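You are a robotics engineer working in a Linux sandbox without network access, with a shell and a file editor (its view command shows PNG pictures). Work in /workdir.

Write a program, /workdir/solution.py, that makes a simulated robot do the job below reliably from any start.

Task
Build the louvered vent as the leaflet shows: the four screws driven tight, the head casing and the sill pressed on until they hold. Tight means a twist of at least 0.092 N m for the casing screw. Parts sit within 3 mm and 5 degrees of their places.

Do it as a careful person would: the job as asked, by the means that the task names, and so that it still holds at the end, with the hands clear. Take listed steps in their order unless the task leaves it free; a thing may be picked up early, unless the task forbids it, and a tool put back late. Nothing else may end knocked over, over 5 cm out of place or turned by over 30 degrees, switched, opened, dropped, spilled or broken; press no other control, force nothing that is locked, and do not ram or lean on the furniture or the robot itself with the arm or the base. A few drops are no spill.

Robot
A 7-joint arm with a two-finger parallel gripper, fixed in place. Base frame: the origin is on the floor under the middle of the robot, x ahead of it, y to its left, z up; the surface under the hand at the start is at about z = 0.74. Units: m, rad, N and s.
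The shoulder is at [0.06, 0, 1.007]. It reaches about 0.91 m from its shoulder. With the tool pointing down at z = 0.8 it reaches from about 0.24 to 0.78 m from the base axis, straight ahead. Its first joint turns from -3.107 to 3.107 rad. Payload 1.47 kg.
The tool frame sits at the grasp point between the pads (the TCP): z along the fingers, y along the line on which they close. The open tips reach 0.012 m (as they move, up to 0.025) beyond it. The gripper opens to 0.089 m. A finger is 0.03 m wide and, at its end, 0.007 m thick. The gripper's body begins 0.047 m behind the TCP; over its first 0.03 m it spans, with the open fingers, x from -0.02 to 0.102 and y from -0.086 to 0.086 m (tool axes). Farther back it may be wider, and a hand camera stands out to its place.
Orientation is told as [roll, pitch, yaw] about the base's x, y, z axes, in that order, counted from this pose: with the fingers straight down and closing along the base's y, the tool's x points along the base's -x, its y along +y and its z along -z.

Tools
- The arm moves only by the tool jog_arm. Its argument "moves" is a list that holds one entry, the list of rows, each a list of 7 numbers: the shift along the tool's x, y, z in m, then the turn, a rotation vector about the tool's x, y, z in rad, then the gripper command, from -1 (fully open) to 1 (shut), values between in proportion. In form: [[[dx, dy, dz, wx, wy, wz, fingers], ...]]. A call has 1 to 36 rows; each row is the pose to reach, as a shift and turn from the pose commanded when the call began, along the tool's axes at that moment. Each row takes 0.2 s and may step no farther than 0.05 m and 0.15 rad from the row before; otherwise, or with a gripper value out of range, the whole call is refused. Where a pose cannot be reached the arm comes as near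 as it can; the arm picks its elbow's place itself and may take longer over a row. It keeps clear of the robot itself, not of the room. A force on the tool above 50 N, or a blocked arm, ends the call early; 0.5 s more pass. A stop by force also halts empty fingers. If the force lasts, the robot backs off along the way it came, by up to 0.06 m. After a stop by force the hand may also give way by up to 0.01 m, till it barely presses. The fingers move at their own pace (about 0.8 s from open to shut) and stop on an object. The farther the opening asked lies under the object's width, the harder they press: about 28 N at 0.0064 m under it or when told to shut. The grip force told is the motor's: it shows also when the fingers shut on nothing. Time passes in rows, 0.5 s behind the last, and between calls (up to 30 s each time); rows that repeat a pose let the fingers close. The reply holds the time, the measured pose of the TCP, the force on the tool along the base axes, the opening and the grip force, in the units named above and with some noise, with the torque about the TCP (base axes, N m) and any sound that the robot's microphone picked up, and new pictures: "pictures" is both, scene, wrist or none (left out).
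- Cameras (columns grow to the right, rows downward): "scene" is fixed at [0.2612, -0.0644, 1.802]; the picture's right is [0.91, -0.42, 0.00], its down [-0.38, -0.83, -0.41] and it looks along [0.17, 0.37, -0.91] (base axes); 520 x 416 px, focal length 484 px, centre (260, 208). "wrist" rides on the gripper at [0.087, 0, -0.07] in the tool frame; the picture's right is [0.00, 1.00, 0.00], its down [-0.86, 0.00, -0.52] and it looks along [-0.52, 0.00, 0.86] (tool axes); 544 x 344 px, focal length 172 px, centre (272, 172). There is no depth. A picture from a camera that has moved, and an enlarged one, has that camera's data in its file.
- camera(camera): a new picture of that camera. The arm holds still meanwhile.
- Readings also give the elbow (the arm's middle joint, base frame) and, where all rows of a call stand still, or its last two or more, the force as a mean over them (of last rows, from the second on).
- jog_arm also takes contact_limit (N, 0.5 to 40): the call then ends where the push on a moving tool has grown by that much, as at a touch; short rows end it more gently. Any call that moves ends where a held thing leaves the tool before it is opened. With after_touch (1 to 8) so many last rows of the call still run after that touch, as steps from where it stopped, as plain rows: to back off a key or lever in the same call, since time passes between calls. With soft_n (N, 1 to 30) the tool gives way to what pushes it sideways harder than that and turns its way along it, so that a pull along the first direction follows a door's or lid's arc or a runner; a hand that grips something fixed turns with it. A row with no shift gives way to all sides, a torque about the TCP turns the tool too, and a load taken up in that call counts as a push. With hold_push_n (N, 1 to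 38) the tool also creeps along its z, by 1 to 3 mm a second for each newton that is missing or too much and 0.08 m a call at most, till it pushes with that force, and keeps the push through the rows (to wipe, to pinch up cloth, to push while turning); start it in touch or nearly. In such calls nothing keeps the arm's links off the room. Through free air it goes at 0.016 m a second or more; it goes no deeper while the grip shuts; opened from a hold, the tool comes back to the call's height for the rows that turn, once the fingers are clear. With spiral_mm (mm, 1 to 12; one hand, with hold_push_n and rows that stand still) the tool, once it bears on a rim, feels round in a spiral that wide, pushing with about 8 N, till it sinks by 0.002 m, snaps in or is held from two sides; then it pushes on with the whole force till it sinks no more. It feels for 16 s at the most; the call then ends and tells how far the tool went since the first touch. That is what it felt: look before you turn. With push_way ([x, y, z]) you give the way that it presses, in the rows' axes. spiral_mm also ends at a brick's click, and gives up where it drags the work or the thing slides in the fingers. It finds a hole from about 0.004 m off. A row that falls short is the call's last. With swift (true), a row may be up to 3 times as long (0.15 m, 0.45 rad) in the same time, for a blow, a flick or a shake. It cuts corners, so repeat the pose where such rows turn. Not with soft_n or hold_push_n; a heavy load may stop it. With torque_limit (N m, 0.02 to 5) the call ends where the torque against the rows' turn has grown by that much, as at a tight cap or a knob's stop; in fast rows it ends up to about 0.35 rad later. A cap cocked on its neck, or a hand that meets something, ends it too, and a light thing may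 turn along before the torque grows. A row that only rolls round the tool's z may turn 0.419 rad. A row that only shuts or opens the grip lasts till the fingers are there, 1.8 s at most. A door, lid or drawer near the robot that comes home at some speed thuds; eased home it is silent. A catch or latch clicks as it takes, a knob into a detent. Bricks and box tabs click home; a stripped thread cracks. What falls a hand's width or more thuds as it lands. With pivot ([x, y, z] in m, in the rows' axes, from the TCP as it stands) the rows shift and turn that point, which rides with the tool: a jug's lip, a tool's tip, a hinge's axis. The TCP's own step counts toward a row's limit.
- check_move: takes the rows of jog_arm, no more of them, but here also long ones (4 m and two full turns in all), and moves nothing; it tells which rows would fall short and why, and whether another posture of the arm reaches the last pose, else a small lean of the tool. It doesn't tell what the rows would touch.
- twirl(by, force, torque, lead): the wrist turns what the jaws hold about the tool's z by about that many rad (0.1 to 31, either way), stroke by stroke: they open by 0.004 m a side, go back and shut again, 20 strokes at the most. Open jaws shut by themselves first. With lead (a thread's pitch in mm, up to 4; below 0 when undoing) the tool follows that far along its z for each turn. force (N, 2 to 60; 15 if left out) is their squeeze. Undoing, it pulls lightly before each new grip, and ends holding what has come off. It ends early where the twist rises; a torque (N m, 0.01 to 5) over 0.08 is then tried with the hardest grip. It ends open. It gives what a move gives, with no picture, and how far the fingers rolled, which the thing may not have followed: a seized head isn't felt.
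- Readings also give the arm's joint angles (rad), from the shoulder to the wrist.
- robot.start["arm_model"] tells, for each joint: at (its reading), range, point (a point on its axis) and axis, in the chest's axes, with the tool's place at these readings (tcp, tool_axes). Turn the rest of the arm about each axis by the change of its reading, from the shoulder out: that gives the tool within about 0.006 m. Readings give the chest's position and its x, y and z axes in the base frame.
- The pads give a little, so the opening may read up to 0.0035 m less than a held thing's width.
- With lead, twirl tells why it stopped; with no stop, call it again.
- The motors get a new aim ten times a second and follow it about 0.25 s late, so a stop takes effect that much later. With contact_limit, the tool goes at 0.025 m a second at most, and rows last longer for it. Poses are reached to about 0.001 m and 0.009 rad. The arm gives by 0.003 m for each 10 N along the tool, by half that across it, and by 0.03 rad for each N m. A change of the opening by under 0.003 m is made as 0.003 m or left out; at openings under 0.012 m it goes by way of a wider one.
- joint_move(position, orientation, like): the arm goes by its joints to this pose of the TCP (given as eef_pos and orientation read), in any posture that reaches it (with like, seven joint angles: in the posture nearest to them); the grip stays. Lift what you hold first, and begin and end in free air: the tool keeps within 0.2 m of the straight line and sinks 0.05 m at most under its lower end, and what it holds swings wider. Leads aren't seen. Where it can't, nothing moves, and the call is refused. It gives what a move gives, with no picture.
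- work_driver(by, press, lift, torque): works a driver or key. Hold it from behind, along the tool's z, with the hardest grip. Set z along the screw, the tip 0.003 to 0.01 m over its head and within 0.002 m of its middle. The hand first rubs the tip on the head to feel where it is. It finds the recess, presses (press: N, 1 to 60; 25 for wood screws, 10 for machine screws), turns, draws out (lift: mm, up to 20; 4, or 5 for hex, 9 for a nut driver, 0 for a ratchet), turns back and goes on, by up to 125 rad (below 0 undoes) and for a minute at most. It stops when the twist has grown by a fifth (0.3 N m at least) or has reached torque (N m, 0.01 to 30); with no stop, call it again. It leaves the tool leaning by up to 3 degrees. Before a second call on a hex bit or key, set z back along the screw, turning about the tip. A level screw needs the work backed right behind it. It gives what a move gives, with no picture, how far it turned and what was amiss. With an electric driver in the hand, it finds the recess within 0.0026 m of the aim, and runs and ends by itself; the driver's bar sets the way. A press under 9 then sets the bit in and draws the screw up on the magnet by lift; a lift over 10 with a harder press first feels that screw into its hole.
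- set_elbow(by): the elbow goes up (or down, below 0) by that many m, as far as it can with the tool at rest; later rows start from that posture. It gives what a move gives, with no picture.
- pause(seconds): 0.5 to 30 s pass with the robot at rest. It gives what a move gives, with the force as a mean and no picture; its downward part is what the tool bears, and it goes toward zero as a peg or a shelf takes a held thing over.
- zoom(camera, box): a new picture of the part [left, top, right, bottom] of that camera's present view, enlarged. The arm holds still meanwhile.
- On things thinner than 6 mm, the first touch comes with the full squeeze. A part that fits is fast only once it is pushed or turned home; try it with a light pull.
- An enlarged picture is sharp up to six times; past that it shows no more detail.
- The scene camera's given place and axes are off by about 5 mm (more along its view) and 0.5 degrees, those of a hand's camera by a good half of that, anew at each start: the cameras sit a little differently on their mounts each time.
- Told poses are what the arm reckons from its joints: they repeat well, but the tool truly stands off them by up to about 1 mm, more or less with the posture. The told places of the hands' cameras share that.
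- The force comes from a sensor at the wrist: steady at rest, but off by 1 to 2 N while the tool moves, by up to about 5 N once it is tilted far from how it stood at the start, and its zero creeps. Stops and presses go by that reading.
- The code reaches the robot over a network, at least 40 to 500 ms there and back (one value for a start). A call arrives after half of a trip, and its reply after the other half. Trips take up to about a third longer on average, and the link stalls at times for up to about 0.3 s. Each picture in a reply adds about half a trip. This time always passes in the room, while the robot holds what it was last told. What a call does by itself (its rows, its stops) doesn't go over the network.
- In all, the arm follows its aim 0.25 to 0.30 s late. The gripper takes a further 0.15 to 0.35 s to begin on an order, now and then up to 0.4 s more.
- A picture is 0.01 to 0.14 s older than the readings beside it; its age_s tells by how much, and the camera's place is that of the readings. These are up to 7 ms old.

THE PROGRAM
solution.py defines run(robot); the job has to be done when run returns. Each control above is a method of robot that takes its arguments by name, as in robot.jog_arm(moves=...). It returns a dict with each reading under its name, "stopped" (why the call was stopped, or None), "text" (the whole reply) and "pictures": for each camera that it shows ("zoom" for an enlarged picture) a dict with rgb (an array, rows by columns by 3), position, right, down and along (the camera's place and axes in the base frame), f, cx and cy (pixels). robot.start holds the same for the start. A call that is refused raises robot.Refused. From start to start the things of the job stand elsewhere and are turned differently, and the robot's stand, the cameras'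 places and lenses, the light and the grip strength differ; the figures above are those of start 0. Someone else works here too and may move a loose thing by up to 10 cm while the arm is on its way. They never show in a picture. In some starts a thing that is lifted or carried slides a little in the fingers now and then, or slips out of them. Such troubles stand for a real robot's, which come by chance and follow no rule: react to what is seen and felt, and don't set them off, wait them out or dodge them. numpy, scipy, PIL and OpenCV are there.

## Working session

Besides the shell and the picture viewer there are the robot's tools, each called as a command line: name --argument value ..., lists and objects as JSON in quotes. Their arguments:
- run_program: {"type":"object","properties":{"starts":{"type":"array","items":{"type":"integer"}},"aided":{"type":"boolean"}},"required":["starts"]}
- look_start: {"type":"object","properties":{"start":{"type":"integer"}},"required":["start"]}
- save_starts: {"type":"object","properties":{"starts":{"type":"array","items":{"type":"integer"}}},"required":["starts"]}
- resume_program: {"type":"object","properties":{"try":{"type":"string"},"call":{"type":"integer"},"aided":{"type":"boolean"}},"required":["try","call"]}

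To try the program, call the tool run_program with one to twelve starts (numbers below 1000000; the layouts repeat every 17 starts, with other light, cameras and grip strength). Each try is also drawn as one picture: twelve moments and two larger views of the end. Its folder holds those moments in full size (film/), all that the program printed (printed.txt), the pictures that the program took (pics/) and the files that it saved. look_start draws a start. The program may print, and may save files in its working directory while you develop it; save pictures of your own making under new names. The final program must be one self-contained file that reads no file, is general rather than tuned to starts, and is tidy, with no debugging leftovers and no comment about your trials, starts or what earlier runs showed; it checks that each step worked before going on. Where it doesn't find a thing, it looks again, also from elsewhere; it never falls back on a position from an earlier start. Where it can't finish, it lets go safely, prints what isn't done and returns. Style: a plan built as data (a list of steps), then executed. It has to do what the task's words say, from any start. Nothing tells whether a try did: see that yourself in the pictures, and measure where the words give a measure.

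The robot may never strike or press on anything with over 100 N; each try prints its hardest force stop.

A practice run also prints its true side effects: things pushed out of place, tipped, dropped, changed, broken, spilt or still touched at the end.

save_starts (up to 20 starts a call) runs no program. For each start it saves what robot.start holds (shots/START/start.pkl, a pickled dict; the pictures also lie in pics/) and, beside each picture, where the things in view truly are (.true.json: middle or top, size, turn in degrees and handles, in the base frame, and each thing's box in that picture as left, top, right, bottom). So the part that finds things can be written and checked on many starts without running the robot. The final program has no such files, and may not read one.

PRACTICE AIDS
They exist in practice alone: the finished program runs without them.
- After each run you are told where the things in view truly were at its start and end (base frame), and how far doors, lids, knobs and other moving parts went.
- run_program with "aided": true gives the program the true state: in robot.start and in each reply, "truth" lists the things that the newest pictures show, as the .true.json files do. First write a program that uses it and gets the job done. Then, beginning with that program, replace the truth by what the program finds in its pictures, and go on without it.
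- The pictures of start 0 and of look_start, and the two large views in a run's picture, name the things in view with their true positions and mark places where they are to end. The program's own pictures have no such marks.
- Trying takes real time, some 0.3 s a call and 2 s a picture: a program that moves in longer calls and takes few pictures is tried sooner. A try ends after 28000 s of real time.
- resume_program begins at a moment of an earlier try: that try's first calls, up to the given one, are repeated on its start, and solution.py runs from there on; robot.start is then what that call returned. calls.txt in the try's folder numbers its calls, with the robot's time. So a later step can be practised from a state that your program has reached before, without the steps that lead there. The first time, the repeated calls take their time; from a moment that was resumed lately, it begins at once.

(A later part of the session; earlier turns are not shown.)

View /workdir/pics/a.png

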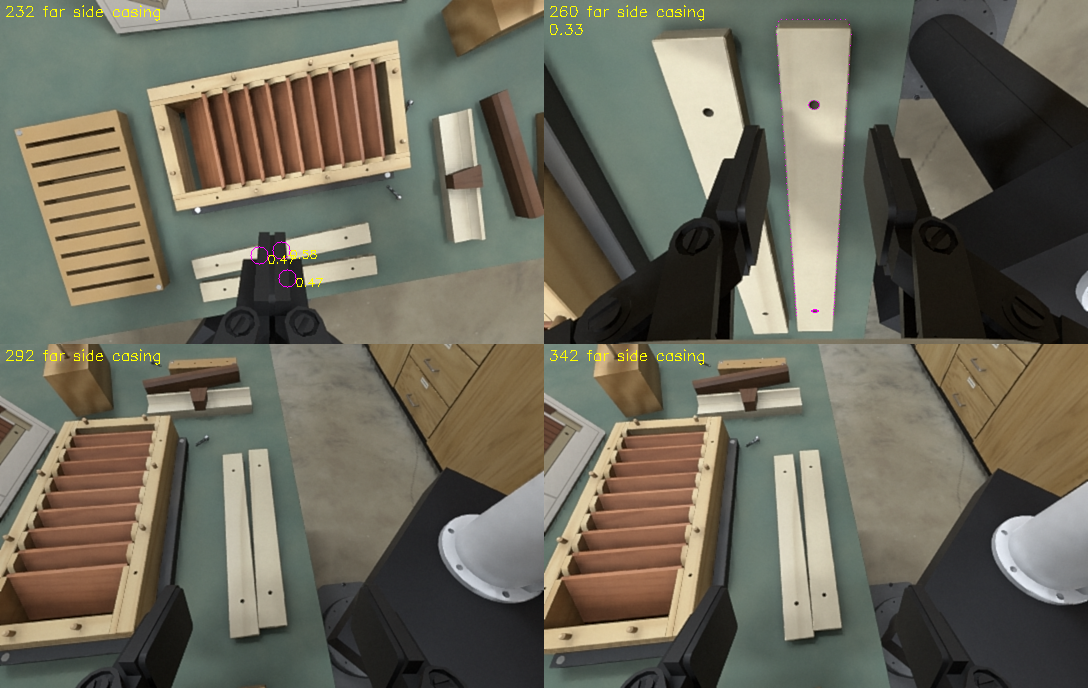

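```bash
cd /workdir/dev && wc -l p*.py && cat p5_job.py
```

```text
   338 p1_core.py
   146 p2_parts.py
   409 p3_vision.py
   464 p4_room.py
  1047 p5_job.py
  2404 total


# ---------------------------------------------------------------- the job

# Where to look for loose parts, in the frame's axes; the nearest to a part's usual side comes first.
STATIONS = np.array([(0, -190, 0), (300, -150, 0), (380, 30, 0), (-330, -100, 0)]) * MM
# The views that measure the frame: a place on it (mm), the camera's swing and slant (degrees), its distance (mm).
MEASURING_VIEWS = ((0, 0, 80, -10, 250), (-150, -40, 0, 0, 180), (-100, 0, 20, 30, 250), (0, 0, 0, 0, 170),
                   (100, 0, -20, 30, 250), (150, -40, 0, 0, 180), (0, 0, -80, -10, 250))
# For each loose part: the search's step and least score, and the picture's half width.
SEARCH = {CASING: (3 * MM, 0.35, 0.27), SILL: (3 * MM, 0.35, 0.22), HEAD: (3 * MM, 0.35, 0.22),
          SCREW: (MM, 0.24, 0.125)}
# For each bar: how high above its foot the fingertips stay, how high it may ride on its pegs before it is pressed,
# the places along it (mm) to take it, the best first, and the known things of its colour.
Bar = namedtuple("Bar", "depth rides offsets alike")
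BARS = {CASING: Bar(MM, 2.5 * MM, (15, 25, 5, 40, 60), ("frame's casing",)),
        SILL: Bar(10 * MM, 4 * MM, (10, 20, 0, 35, -15, 50, -35, 65, -50, -65), ("frame's louver",)),
        HEAD: Bar(3 * MM, 4 * MM, (8, 0, 20, 35, -15, 50, -35), ("frame's casing",))}
# Grips on the driver that keep its bit in the camera's view: the lean (degrees), the height and the set-back (mm).
DRIVER_GRIPS = ((-30, 195, 0), (-40, 195, 0), (-20, 195, 0), (-50, 168, 8), (-60, 138, 5))
DOWN_GROOVE = unit((-1, 0, -1))
# Offsets, in a slat's axes, at which it is tried in its grooves.
GROOVE_PROBES = np.array([(0, 0, 0), (0, 1.5, 0), (-2.5, 0, 0), (2.5, 0, 0), (0, -1.5, 0), (-5, 0, 0), (5, 0, 0)]) * MM
SCREW_LEAN = 55 * DEG
TIPPING = 55 * DEG
CORNER = 13 * MM
SWEEP_TILTS = ((0, 0), (15, 0), (30, 0), (40, 0), (0, 15), (0, -15), (20, 15), (20, -15))
SLAT_LYING = Pose((0, SLAT.height / 2, SLAT.width / 2), turn(X * np.pi / 2))
# A way to take a slat: the tool's pose in the slat's axes, and the opening, before and after the jaws shut.
Grip = namedtuple("Grip", "cost hand held gap width")


def usual_grips():
    """The ways to take a slat from the rack."""
    for (rank, lean), offset, level in product(enumerate((-20, 20, -10, 10, -30, 30, 40, 50)), (0, 25), (32, 38, 45)):
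        hand = grasp((-offset * MM, 0, level * MM), (lean < 0) * np.pi, lean * DEG, SLAT.width)
        yield Grip(0.03 * rank + offset / 100 + (level - 32) / 25, hand, hand, SLAT.width + 9 * MM, SLAT.width)


def odd_grips():
    """The ways to take a slat that lies anyhow: by its edges, or by its faces, which the jaws may have to turn."""
    for offset, yaw, lean in product((0, 20, -20, 38, -38, 54, -54), (0, np.pi), (0, 20, -20, 40, -40, 60, -60)):
        cost, edge = abs(offset) / 200 + abs(lean) / 200, -CORNER * np.sign(lean)
        for level, roll in product((34, 44), (0, 20, -20, 40, -40)):
            point = np.array([offset, 0, level - abs(lean) / 6]) * MM
            held, pinch = grasp(point, yaw, lean * DEG, SLAT.width, edge), Pose((0, 0, (level + 58) / 2 * MM))
            hand = pinch @ Pose(R=turn(X * roll * DEG)) @ pinch.inv() @ held
            yield Grip(cost + (level - 34) / 50 + abs(roll) / 80, hand, held, (16 + abs(roll) / 2) * MM, SLAT.width)
        for depth, roll in product((-4, 1), (0, 15, -15)):
            width, point = SLAT.height * np.cos(roll * DEG), np.array([offset, 0, depth - abs(roll) / 2]) * MM
            hand = SLAT_LYING.inv() @ grasp(point, yaw, lean * DEG, width, edge, roll * DEG)
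            yield Grip(0.3 + cost + depth / 40 + abs(lean) / 200 + abs(roll) / 50, hand, hand, width + 9 * MM, width)


class Job(Worker):
    def __init__(self, robot):
        super().__init__(robot)
        self.tries = 0
        self.frame = self.rack = self.driver = self.driver_yaw = None
        self.sightings = []
        self.slots, self.grooves = list(range(9)), [*range(1, 9), 0]
        self.target = self.unpushed = self.unloaded = None
        self.holes, self.heads, self.tight = {}, {}, set()
        self.groove_shift = 0.4 * MM

    # ---- getting to know the place

    def find_frame(self):
        scene = camera_of(self.arm.robot.start["pictures"]["scene"])
        model = self.arm.model
        yaw = model.outward(scene.p + scene.z * (TABLE - scene.p[2]) / scene.z[2])
        yaw += (0, 0.35, -0.35, 0.8, -0.8)[self.tries % 5]
        spot = self.on_table(model.shoulder) + 0.48 * heading(yaw)
        self.look_down(spot, 0.455, yaw, 8 * DEG)
        score, frame = self.eye.whole().search(FRAME.faces, spot, 0.5, 4 * MM)[0]
        if score < 0.3:
            raise Trouble("the frame is not in view")
        if frame.y @ (frame.p - model.shoulder) < 0:
            frame = frame @ Pose(R=turn(Z * np.pi))
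        self.frame, self.sightings = frame, []
        self.look_down(frame @ (FRAME_HEIGHT * Z), 0.38)
        if self.sight_holes(14 * MM) < 3:
            raise Trouble("what looked like the frame has no screw holes")
        self.settle_frame()

    def sight_holes(self, reach):
        """Note where the frame's screw holes show from here. Tells how many did."""
        count = len(self.sightings)
        for hole in SCREW_HOLES - HOLE_SHADE * Z:
            view = self.eye.look(self.frame @ hole)
            pixel = view.hole(self.frame @ hole, 4.2 * MM, reach) if view.shows(self.frame @ hole) else None
            if pixel is not None:
                self.sightings.append((view, hole, pixel))
        return len(self.sightings) - count

    def settle_frame(self):
        self.frame, miss = self.eye.calibrate(self.sightings, self.frame)
        self.table = self.frame.p[2]
        self.room.put("table", self.frame, (-2000, 2000, -2000, 2000, -500, 0))
        self.room.put("frame", self.frame, *FRAME_BOXES)
        self.room.put("leaflet", self.frame @ Pose((0, 98 * MM, 0), turn(-26.8 * DEG * X)), (-400, 190, 0, 60, 0, 300))
        self.room.put("leaflet's foot", self.frame, (-400, 190, 98, 500, 0, 10))
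        return miss

    def find_driver(self):
        """Find the electric driver by the cross on its top, and the stand by the hand driver beside it."""
        spots = [self.frame @ (u * MM, v * MM, 0) for u, v in ((280, 100), (300, -50), (430, 100), (150, 150))]
        for spot in ([self.on_table(self.driver.p)] if self.driver else []) + spots:
            for _ in range(2):
                self.look_down(spot + 0.227 * Z, 0.26, slant=20 * DEG)
                view = self.eye.look(spot + 0.227 * Z, 0.14)
                score, pose = view.search(DRIVER.faces, spot, 0.14, MM)[0]
                if score < 0.26:
                    break
                pose += DRIVER_FOOT * Z
                pose, share = self.eye.look(pose @ DRIVER.corners).fit(DRIVER, pose, STANDING, 4 * MM)
                if share > 0.6:
                    self.driver = pose
                    return self.place_stand(view)
                spot = self.on_table(pose.p)
        raise Trouble("the electric driver was not found")

    def place_stand(self, view):
        foot = self.on_table(self.driver.p)
        score, other = view.search(HAND_DRIVER_FACES, foot, 0.1, MM)[0]
        beside = other.p - foot
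        if score > 0.3 and 0.06 < np.linalg.norm(beside) < 0.11:
            stand = Pose(foot, axes_from(Z, beside))
            self.room.put("stand", stand, (-55, 139, -35, 35, 0, 70))
            self.room.put("hand driver", other, (-18, 18, -18, 18, 0, 198))
        else:
            self.room.put("stand", Pose(foot, self.frame.R), (-55, 139, -90, 90, 0, 70))
            self.room.put("hand driver", Pose(foot, self.frame.R), (45, 100, -70, 70, 0, 198))
        self.room.put("driver", self.driver, DRIVER_BOX)
        self.room.drop("unseen")

    def calibrate(self):
        """Learn how the camera truly sits from the frame's screw holes, seen from several sides."""
        yaw = self.arm.model.outward(self.frame.p)
        for u, v, swing, slant, distance in MEASURING_VIEWS:
            target = self.frame @ (u * MM, v * MM, FRAME_HEIGHT)
            self.look_down(target, distance * MM, yaw + swing * DEG, slant * DEG)
            self.sight_holes(10 * MM)
            miss = self.settle_frame()
        if len(self.sightings) < 16 or miss > 0.5 * MM:
            raise Trouble("the frame's holes could not be measured")

    def relocate_frame(self):
        """Measure the frame anew: it has some play in its fence."""
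        self.sightings = []
        self.look_down(self.frame @ (FRAME_HEIGHT * Z), 0.24 + 0.04 * self.tries)
        if self.sight_holes(5 * MM) < 3:
            raise Trouble("the frame's holes are not in view")
        frame, miss = self.eye.locate(self.sightings, self.frame)
        note('   LOCATE',self.frame.local(frame.p)*1000,(frame.yaw-self.frame.yaw)/DEG,miss*1000)
        if miss > MM:
            raise Trouble("the frame's holes could not be measured")
        self.frame = frame

    def find_rack(self):
        for station in np.roll(STATIONS, 1 - self.tries, 0)[:2]:
            spot = self.frame @ station
            self.look_down(spot, 0.42)
            score, pose = self.eye.look(spot, 0.26).search(RACK.faces, spot, 0.2, 3 * MM)[0]
            if score < 0.25:
                continue
            self.look_down(pose.p + 0.06 * Z, 0.3)
            view = self.eye.look(pose @ RACK.corners, 0.03)
            pose = view.search(RACK.faces, pose.p, 0.16, 2 * MM)[0][1]
            pose, share = view.fit(RACK, pose, FLAT, 6 * MM)
            if share > 0.3:
                self.rack = pose
                self.room.put("rack", pose, *RACK_BOXES)
                for slot in self.slots:
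                    self.room.put(f"slat {slot}", self.slot_pose(slot), SLAT.box)
                return
        raise Trouble("the rack of slats was not found")

    # ---- loose parts

    def sight(self, part, spot, count):
        """Likely poses of a part on the free table round a spot, from where the camera is."""
        step, least, span = SEARCH[part]
        found = self.eye.look(spot, span).search(part.faces, spot, span, step, count, max(part.width, 0.03))
        return [pose for score, pose in found
                if score > least and self.room.clearance(pose.p + 3 * MM * Z, skip=["table", "litter"]) > 0]

    def spots_for(self, part):
        """Places where a part was seen: earlier, and then in a survey of the table."""
        leads = self.leads[part]
        while leads:
            yield leads.pop(0)
        for station in STATIONS if part is CASING else np.roll(STATIONS, -1, 0):
            spot = self.frame @ station + ring(0.06, 3)[self.tries % 4]
            self.look_down(spot, 0.45)
            for tile in ring(0.175, 6 if part is SCREW else 0):
                for pose in self.sight(part, spot + tile, 4 if part is SCREW else 2):
                    if all(np.linalg.norm(pose.p - lead) > 0.02 for lead in leads):
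                        leads.append(pose.p)
            while leads:
                yield leads.pop(0)

    def find_at(self, part, spot):
        """The pose of a part on the table round a spot, or None. What lies round it is noted in self.ground."""
        self.look_down(spot, 0.33)
        for pose in sorted(self.sight(part, spot, 3), key=lambda pose: np.linalg.norm(pose.p - spot) > 0.03):
            view = self.eye.look(pose @ part.corners, 0.01 + part.length / 40)
            fits = [view.fit(part, pose @ flip, FLAT, 4 * MM + part.length / 40) for flip in part.flips[:2]]
            pose, share = max(fits, key=lambda fit: fit[1])
            if share > max(0.5 - 0.04 * self.tries, 0.3):
                self.note_ground(self.eye.look(pose.p, Ground.SPAN), pose.p, part, pose)
                return pose
        return None

    def find(self, part):
        self.ground = None
        for spot in self.spots_for(part):
            pose = self.find_at(part, spot)
            if pose:
                return pose
        raise Trouble(f"no {part.name} was found")

    def approach(self, part, pose, grip, gap):
        """Hover over a grip and look once more. Gives the part's pose and the grip as they are now."""
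        self.leads[part].insert(0, self.on_table(pose.p))
        self.arm.set_gap(gap)
        self.travel(grip + 0.045 * Z)
        view = self.eye.look(pose @ part.corners)
        view.depth = self.room.depths(view, ("frame", "rack", "stand"))
        now, share = view.fit(part, pose, FLAT, 3 * MM)
        if share < 0.3:
            self.tried.append(grip)
            raise Trouble(f"the {part.name} is no longer seen where it was")
        return now, now @ pose.inv() @ grip

    def best_seat(self, part, hold, places):
        """The best of some poses for a held part, which may be rolled a little for the arm's sake; or None."""
        options = [(abs(roll) * 4, place @ Pose(R=turn(X * roll)))
                   for place in places for roll in np.array([0, 3, -3, 5, -5, 8, -8]) * DEG]
        return best_of(options, lambda pose: self.merit(pose @ hold.inv(), part.width + 0.012, ["frame"]))

    def bar_grip(self, part, pose, places):
        """The best grip and opening for taking a casing or the sill across its width, or None."""
        def merit(option):
            worth = self.untried(option[0]) and self.merit(*option, ["table"])
            seat = worth > 0 and self.best_seat(part, option[0].inv() @ pose, places)
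            return worth * (0.5 + 0.5 * self.merit(seat @ pose.inv() @ option[0], option[1], ["frame"])) if seat else 0

        bar, options = BARS[part], []
        for (rank, offset), side, (lean, high), slack in product(
                enumerate(bar.offsets), (1, -1), ((0, 0), (0, 4 * MM), (0.3, 0.3 * CORNER)), (0.016, 0.008)):
            grip = pose @ grasp((side * offset * MM, 0, bar.depth + high), (side < 0) * np.pi, lean, part.width)
            options.append((0.1 * rank + 70 * high + 20 * (0.016 - slack), (grip, part.width + slack)))
        return best_of(options, merit)

    def find_bar(self, part, places):
        """The pose of a bar on the table. One that was lost may first have to be fetched and set on its foot."""
        spot = self.astray.pop(part, None)
        if spot is None:
            return self.find(part)
        pose = self.tries < 2 and self.find_at(part, spot)
        if pose and np.linalg.norm(pose.p - spot) < 0.08:
            self.astray[part] = spot
            return pose
        for _ in range(5):
            pose = self.find_astray(part, spot, BARS[part].alike, [place + PEG_HEIGHT * Z for place in places])
            if pose.p[2] < self.table + 4 * MM and abs(pose.x[2]) < 0.03 and pose.z[2] > 0.98:
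                return Pose.flat(*self.on_table(pose.p), pose.yaw)
            self.fetch_bar(part, pose)
            spot = self.astray[part]
        raise Trouble(f"the {part.name} does not come to lie on its foot")
< truncated lines 279-741 >
... more room."""
        @cache
        def prospect(moved):
            choice = self.any_screw_grip(pose + moved)
            if choice:
                return 0.7 + 0.3 * self.merit(*choice[:2], ["table"])
            return np.clip(10 * self.room.clearance((pose + moved) @ SCREW.bulk, 0, ["table", "litter"]), 0.2, 0.4)

        def merit(option):
            start, shift, moved = option
            worth = self.untried(start) and self.room_to_lie(pose + shift)
            for share in np.linspace(0, 1, 7):
                if worth > 0:
                    worth = min(worth, self.merit(start + share * shift, MM, ["table"], 6 * MM))
            return worth > 0 and worth ** 0.25 * prospect(moved) * (1 if any(moved) else 0.6)

        start, shift, _ = self.choose(self.sweeps(pose), "take or shift the screw", merit)
        note("   SWEEP", self.frame.R.T @ shift * 1000, self.frame.R.T @ start.z, merit((start, shift, _)))
        self.tried.append(start)
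        self.arm.set_gap(0)
        self.travel(start + 0.015 * Z)
        self.feel(start - 3 * MM * Z, 2, 2 * MM)
        self.arm.move(self.arm.aim + MM * Z)
        self.feel(self.arm.aim + shift, 5)
        self.leads[SCREW].insert(0, self.on_table(self.arm.tool @ (finger_reach(0) * Z) + 0.02 * unit(shift)))
        self.rise(0.03)

    def insert_screw(self, screw):
        """Lower the held screw into a hole, feeling round for it, and let go."""
        hole = self.holes[screw]

        def tool_for(upright):
            return upright @ (self.hold @ SCREW_TIP).inv()

        def merit(upright):
            tool = tool_for(upright)
            return min(self.merit(pose, 0.02, ["frame"]) for pose in (tool, tool + 0.025 * Z, tool - 0.04 * tool.z))

        options = [(abs(swing) / 10, Pose(hole, axes_from(heading(self.arm.model.outward(hole) + swing), -Z)))
                   for swing in np.arange(-6, 6) * np.pi / 6]
        upright = self.choose(options, "stand the screw", merit)
        self.travel(tool_for(upright) + 0.025 * Z)
        grid = sorted(product(range(-3, 4), range(-1, 2)), key=lambda cell: np.hypot(cell[0], 1.7 * cell[1]))
        for along, across in grid:
            goal = tool_for(upright) + 1.2 * MM * (along * upright.z + across * upright.y)
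            self.glide(goal + 4 * MM * Z)
            if self.feel(goal - 7 * MM * Z, 2.5, MM) < 3 * MM:
                self.heads[screw] = hole
                self.let_go(0.02)
                self.arm.move(self.arm.aim - 0.04 * self.arm.aim.z)
                return self.room.put(f"screw {screw}", Pose(hole), (-5, 5, -5, 5, 0, 16))
            self.glide(self.arm.aim + (goal.p[2] + 4 * MM - self.arm.aim.p[2]) * Z)
        self.rise(0.03)
        raise Trouble("the screw does not go into its hole")

    def stand_screw(self, screw):
        if screw not in self.heads:
            if self.part is not SCREW:
                self.take_screw()
            self.insert_screw(screw)
        hole = self.holes[screw]
        top = hole + SCREW_STANDS * Z
        for swing, slant, least in ((0, 0, 0.6), (1, 0.15, 0.5), (-1, 0.15, 0.4)):
            self.look_down(top, 0.2, self.arm.model.outward(top) + swing, slant)
            head, share = self.eye.look(top).fit(STANDING_HEAD, Pose(hole), (2 * MM, 2 * MM, 0, 0, 0, 0), 2 * MM)
            if share > least:
                self.heads[screw] = head.p
                return
        del self.heads[screw]
        self.room.drop(f"screw {screw}")
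        self.lose(SCREW, hole)
        raise Trouble("the screw does not stand in its hole")

    def take_driver(self):
        self.find_driver()
        options = []
        for side, skew, (lean, height, back) in product(range(4), (0, 5, -5, 10, -10, 15, -15), DRIVER_GRIPS):
            yaw = self.driver.yaw + (90 * side + skew) * DEG
            grip = Pose(self.driver @ (height * MM * Z) + back * MM * heading(yaw), grasp(Z, yaw, lean * DEG, 0).R)
            options.append((abs(skew) / 20 + abs(lean + 30) / 60, grip))
        grip = self.choose(options, "take the driver", lambda grip: self.untried(grip) and min(
            self.merit(grip + rise * Z, 0.07, ["driver"]) for rise in (0, 0.09)))
        self.arm.set_gap(0.07)
        self.travel(grip - 0.08 * grip.z)
        pose, share = self.eye.look(self.driver @ DRIVER.corners).fit(DRIVER, self.driver, STANDING, 4 * MM)
        if share < 0.5 or np.linalg.norm(pose @ DRIVER.middle - self.driver @ DRIVER.middle) > 7 * MM:
            self.tried.append(grip)
            raise Trouble("the driver is no longer seen where it was")
        hold = grip.inv() @ Pose(self.driver.p, axes_from(Z, grip.x))
        if self.feel(grip) > 4 * MM or not self.shut_on(DRIVER, hold, 45 * MM, 7 * MM):
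            self.glide(grip - 0.08 * grip.z)
            raise Trouble("the fingers missed the driver")
        self.driver_yaw = (grip @ hold).yaw
        self.room.drop("driver")
        self.glide(self.arm.aim + 0.09 * Z, step=0.01)

    def hover_driver(self, points, yaws, skip):
        """Bring the held driver upright over the first of some points. Gives its pose with the tip at that point."""
        def merit(yaw):
            goals = [Pose.flat(*point, yaw) @ self.hold.inv() for point in points]
            worth = min(self.merit(goal, skip=skip) for goal in goals)
            return worth * self.nearness(goals[0]) if worth > 0 else worth

        pose = Pose.flat(*points[0], self.choose(yaws, "bring the driver there", merit))
        self.travel(pose @ self.hold.inv() + 0.045 * Z)
        return pose

    def measure_bit(self, pose):
        """Learn where the bit's tip is: its height by a light touch on a casing, the rest from a picture."""
        self.gauge(pose)
        for rise in (0.014, 0.008):
            self.rise(rise)
            driver = self.arm.tool @ self.hold
            tip, score = self.eye.look(driver.p, 0.025).point(BIT_SIDE, driver.p, 0.035, 0.008)
            note("   BIT", score, driver.local(tip) * 1000, self.hold.inv().p * 1000)
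            if score > 0.5:
                pivot = driver @ (self.hold.inv().p * Z)
                self.hold = self.arm.tool.inv() @ Pose(tip, axes_from(pivot - tip, driver.x))
                return

    def run_driver(self):
        """Press the driver down, which runs it, till its clutch clicks or it sinks no more. Tells which."""
        self.arm.sounds.clear()
        still = 0
        for push in (8, 10, 10, 10, 10, 12, 12, 12):
            height = self.arm.tool.p[2]
            self.arm.bear_down(push, 9)
            self.check_hold()
            still = still + 1 if height - self.arm.tool.p[2] < 0.5 * MM else 0
            if self.arm.heard("click") or still == 3:
                break
        return self.arm.heard("click")

    def free_bit(self):
        """Draw the bit out of a screw. It binds there, and would lift the frame, until push and twist are off it."""
        slack, pull = 0.03, 3
        for _ in range(30):
            push, twist = self.arm.force[2] - self.unloaded[0], self.arm.moment[2] - self.unloaded[1]
            tip = Pose(self.arm.aim @ self.hold.p)
            note("   FREE", push, twist * 100)
            if abs(push) > 2.5:
                self.arm.move(self.arm.aim + np.clip(push / 2.2, -2, 5) * MM * Z)
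            elif abs(twist) > slack:
                back = np.copysign(min(0.004 + abs(twist) / 20, 0.025), twist)
                self.arm.move(tip @ Pose(R=turn(Z * back)) @ tip.inv() @ self.arm.aim)
                slack += 0.003
            else:
                stopped = self.arm.move(self.arm.aim + 0.012 * Z, step=2 * MM, contact_limit=pull + max(push, 0))
                if not stopped and self.arm.force[2] > self.unloaded[0] - 3:
                    self.arm.ease_off(0.015)
                    return self.check_hold()
                slack, pull = 0, min(pull + 0.7, 7)
        raise Trouble("the bit sticks in the screw")

    def drive_screw(self, screw):
        if screw in self.tight:
            return self.free_bit() if self.part is DRIVER else None
        if self.part is not DRIVER:
            self.take_driver()
        head = self.heads[screw]
        beside = head - np.sign(SCREW_HOLES[screw, 0]) * (0.045 + 0.005 * self.tries) * self.frame.x
        yaws = [(abs(np.sin(swing)) / 8, self.frame.yaw + swing) for swing in np.arange(24) * np.pi / 12]
        pose = self.hover_driver([beside, head], yaws, ["frame", f"screw {screw}"])
        self.measure_bit(pose)
        for offset in ring(2.2 * MM, 4 if self.tries else 0):
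            goal = Pose(head + offset, pose.R) @ self.hold.inv()
            self.glide(goal + (SCREW_STANDS + 8 * MM) * Z)
            self.unloaded = self.arm.force[2], self.arm.moment[2]
            touch = self.feel(goal + 4 * MM * Z, 3, 2.5 * MM) + 4 * MM
            note("drive", offset, touch)
            if touch > 6 * MM or self.tries > 1:
                if self.run_driver():
                    self.tight.add(screw)
                    self.room.drop(f"screw {screw}")
                    return self.free_bit()
                self.free_bit()
            self.glide(goal + (SCREW_STANDS + 8 * MM) * Z)
        raise Trouble("the screw is not tight")

    def lower_driver(self, goal):
        """Feel the held driver into its stand: coarsely till the bit finds the hole, then finely till all goes in."""
        offsets, found = spiral(3.5 * MM, 12 + 6 * self.tries), False
        while offsets:
            over = goal + offsets.pop(0)
            self.glide(over + 0.03 * Z)
            short = self.feel(over - (STAND_HEIGHT - DRIVER_FOOT + 3 * MM) * Z, 3)
            if short < 0.04:
                return
            self.glide(over + 0.03 * Z)
            if short < 0.062 and not found:
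                goal, offsets, found = over, spiral(1.7 * MM, 18)[1:], True
        raise Trouble("the driver does not go into its stand")

    def return_driver(self):
        """Put the driver back into its stand; if it has left the hand, see that it stands there."""
        if self.part is not DRIVER:
            return self.find_driver()
        mouth = self.on_table(self.driver.p) + STAND_HEIGHT * Z
        yaws = [(abs(swing), self.driver_yaw + swing) for swing in np.arange(-2, 3) * 6 * DEG]
        self.lower_driver(self.hover_driver([mouth], yaws, ["stand"]) @ self.hold.inv())
        self.let_go(0.07)
        self.arm.move(self.arm.aim - 0.08 * self.arm.aim.z)
        self.room.put("driver", self.driver, DRIVER_BOX)

    # ---- the sill and the head casing

    def fit_end(self, part, u, yaws):
        """Set the sill or the head casing on its pegs, at a place along the frame, and press it home."""
        places = [self.frame @ Pose.flat(u * MM, 0, FRAME_HEIGHT, yaw * DEG) for yaw in yaws]
        if part.name not in self.room.things:
            if self.part is not part:
                self.take_bar(part, places)
            self.seat(places)
            self.room.put(part.name, places[0], part.box)
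        top = self.frame @ (np.copysign(END_PEGS, u), 0, FRAME_HEIGHT + part.height)
        options = [(abs(swing) / 10, grasp(top, self.frame.yaw + np.pi / 2 + swing, 0, 0))
                   for swing in np.arange(-3, 4) * np.pi / 6]
        goal = self.choose(options, f"press the {part.name}", lambda pose: self.merit(pose, MM, ["frame", part.name]))
        self.arm.set_gap(0)
        self.travel(goal + 0.01 * Z)
        height = self.feel(goal - 8 * MM * Z, step=2 * MM) - 8 * MM
        seated = -3 * MM < height < 4 * MM
        for push in (12, 20, 26, 31, 36) if seated else ():
            self.arm.bear_down(push, 4)
            if self.arm.heard("snap"):
                break
        note("press", height * 1000, self.arm.heard("snap"), self.arm.tool.p[2] - goal.p[2])
        self.arm.ease_off(0.04)
        if not seated or not self.arm.heard("snap") and self.tries % 2:
            self.room.drop(part.name)
            self.lose(part, top)
            raise Trouble(f"the {part.name} is not on its pegs")
        if not self.arm.heard("snap"):
            raise Trouble(f"the {part.name} did not snap home")

    def stand_clear(self):
        self.look_down(self.frame.p, 0.42)

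    def put_back(self):
        """Put whatever the hand holds back where it came from."""
        if self.part is DRIVER:
            self.return_driver()
        elif self.part:
            pose, self.ground = self.source
            self.lose(self.part, pose.p)
            self.lay_down(pose, self.grip_gap + 8 * MM)

    def recover(self):
        """Ease off whatever the hand touches. A part that has failed three times is put back, to be taken anew."""
        try:
            self.arm.move(self.arm.aim + 0.02 * Z, contact_limit=10)
            self.check_hold()
            if self.tries % 3 == 2 and self.part is not SLAT:
                self.put_back()
        except self.faults as trouble:
            print(trouble)

    def give_up(self):
        """End with an empty hand that touches nothing."""
        with suppress(*self.faults):
            self.put_back()
        with suppress(*self.faults):
            if self.part:
                self.feel(self.arm.aim - (self.arm.aim.p[2] - self.table) * Z, 3)
                self.let_go(self.grip_gap + 0.012)
            self.rise(0.05)


TRIES = 8
PLAN = [
    ("find the frame", Job.find_frame),
    ("find the drivers", Job.find_driver),
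    ("measure the frame", Job.calibrate),
    ("find the slats", Job.find_rack),
    *[(f"slat {slat}", Job.fit_slat) for slat in (1, 2)],
    ("measure the frame again", Job.relocate_frame),
    *[(f"slat {slat}", Job.fit_slat) for slat in range(3, 10)],
    ("measure the frame once more", Job.relocate_frame),
    ("far side casing", Job.fit_casing, 74),
    ("check the far side casing", Job.check_casing, 74),
    ("near side casing", Job.fit_casing, -74),
    ("check the near side casing", Job.check_casing, -74),
    *[(f"stand screw {screw + 1}", Job.stand_screw, screw) for screw in range(4)],
    *[(f"drive screw {screw + 1}", Job.drive_screw, screw) for screw in range(4)],
    ("put the driver back", Job.return_driver),
    ("sill", Job.fit_end, SILL, -156, (90, -90)),
    ("head casing", Job.fit_end, HEAD, 165.2, (-90,)),
    ("stand clear", Job.stand_clear),
]


def carry_out(job, step):
    """Do one step of the plan, trying again where it fails. Tells whether it was done."""
    what, action, *arguments = step
    job.tried.clear()
    for job.tries in range(TRIES):
        job.ground = None
        try:
            action(job, *arguments)
            return True
        except job.faults as trouble:
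            print(f"{what}: {trouble}")
            job.recover()
    return False


def run(robot):
    job = Job(robot)
    for index, step in enumerate(PLAN):
        if not carry_out(job, step):
            job.give_up()
            print("Not done:", ", ".join(what for what, *_ in PLAN[index:]))
            return
    print("The vent is built.")
```

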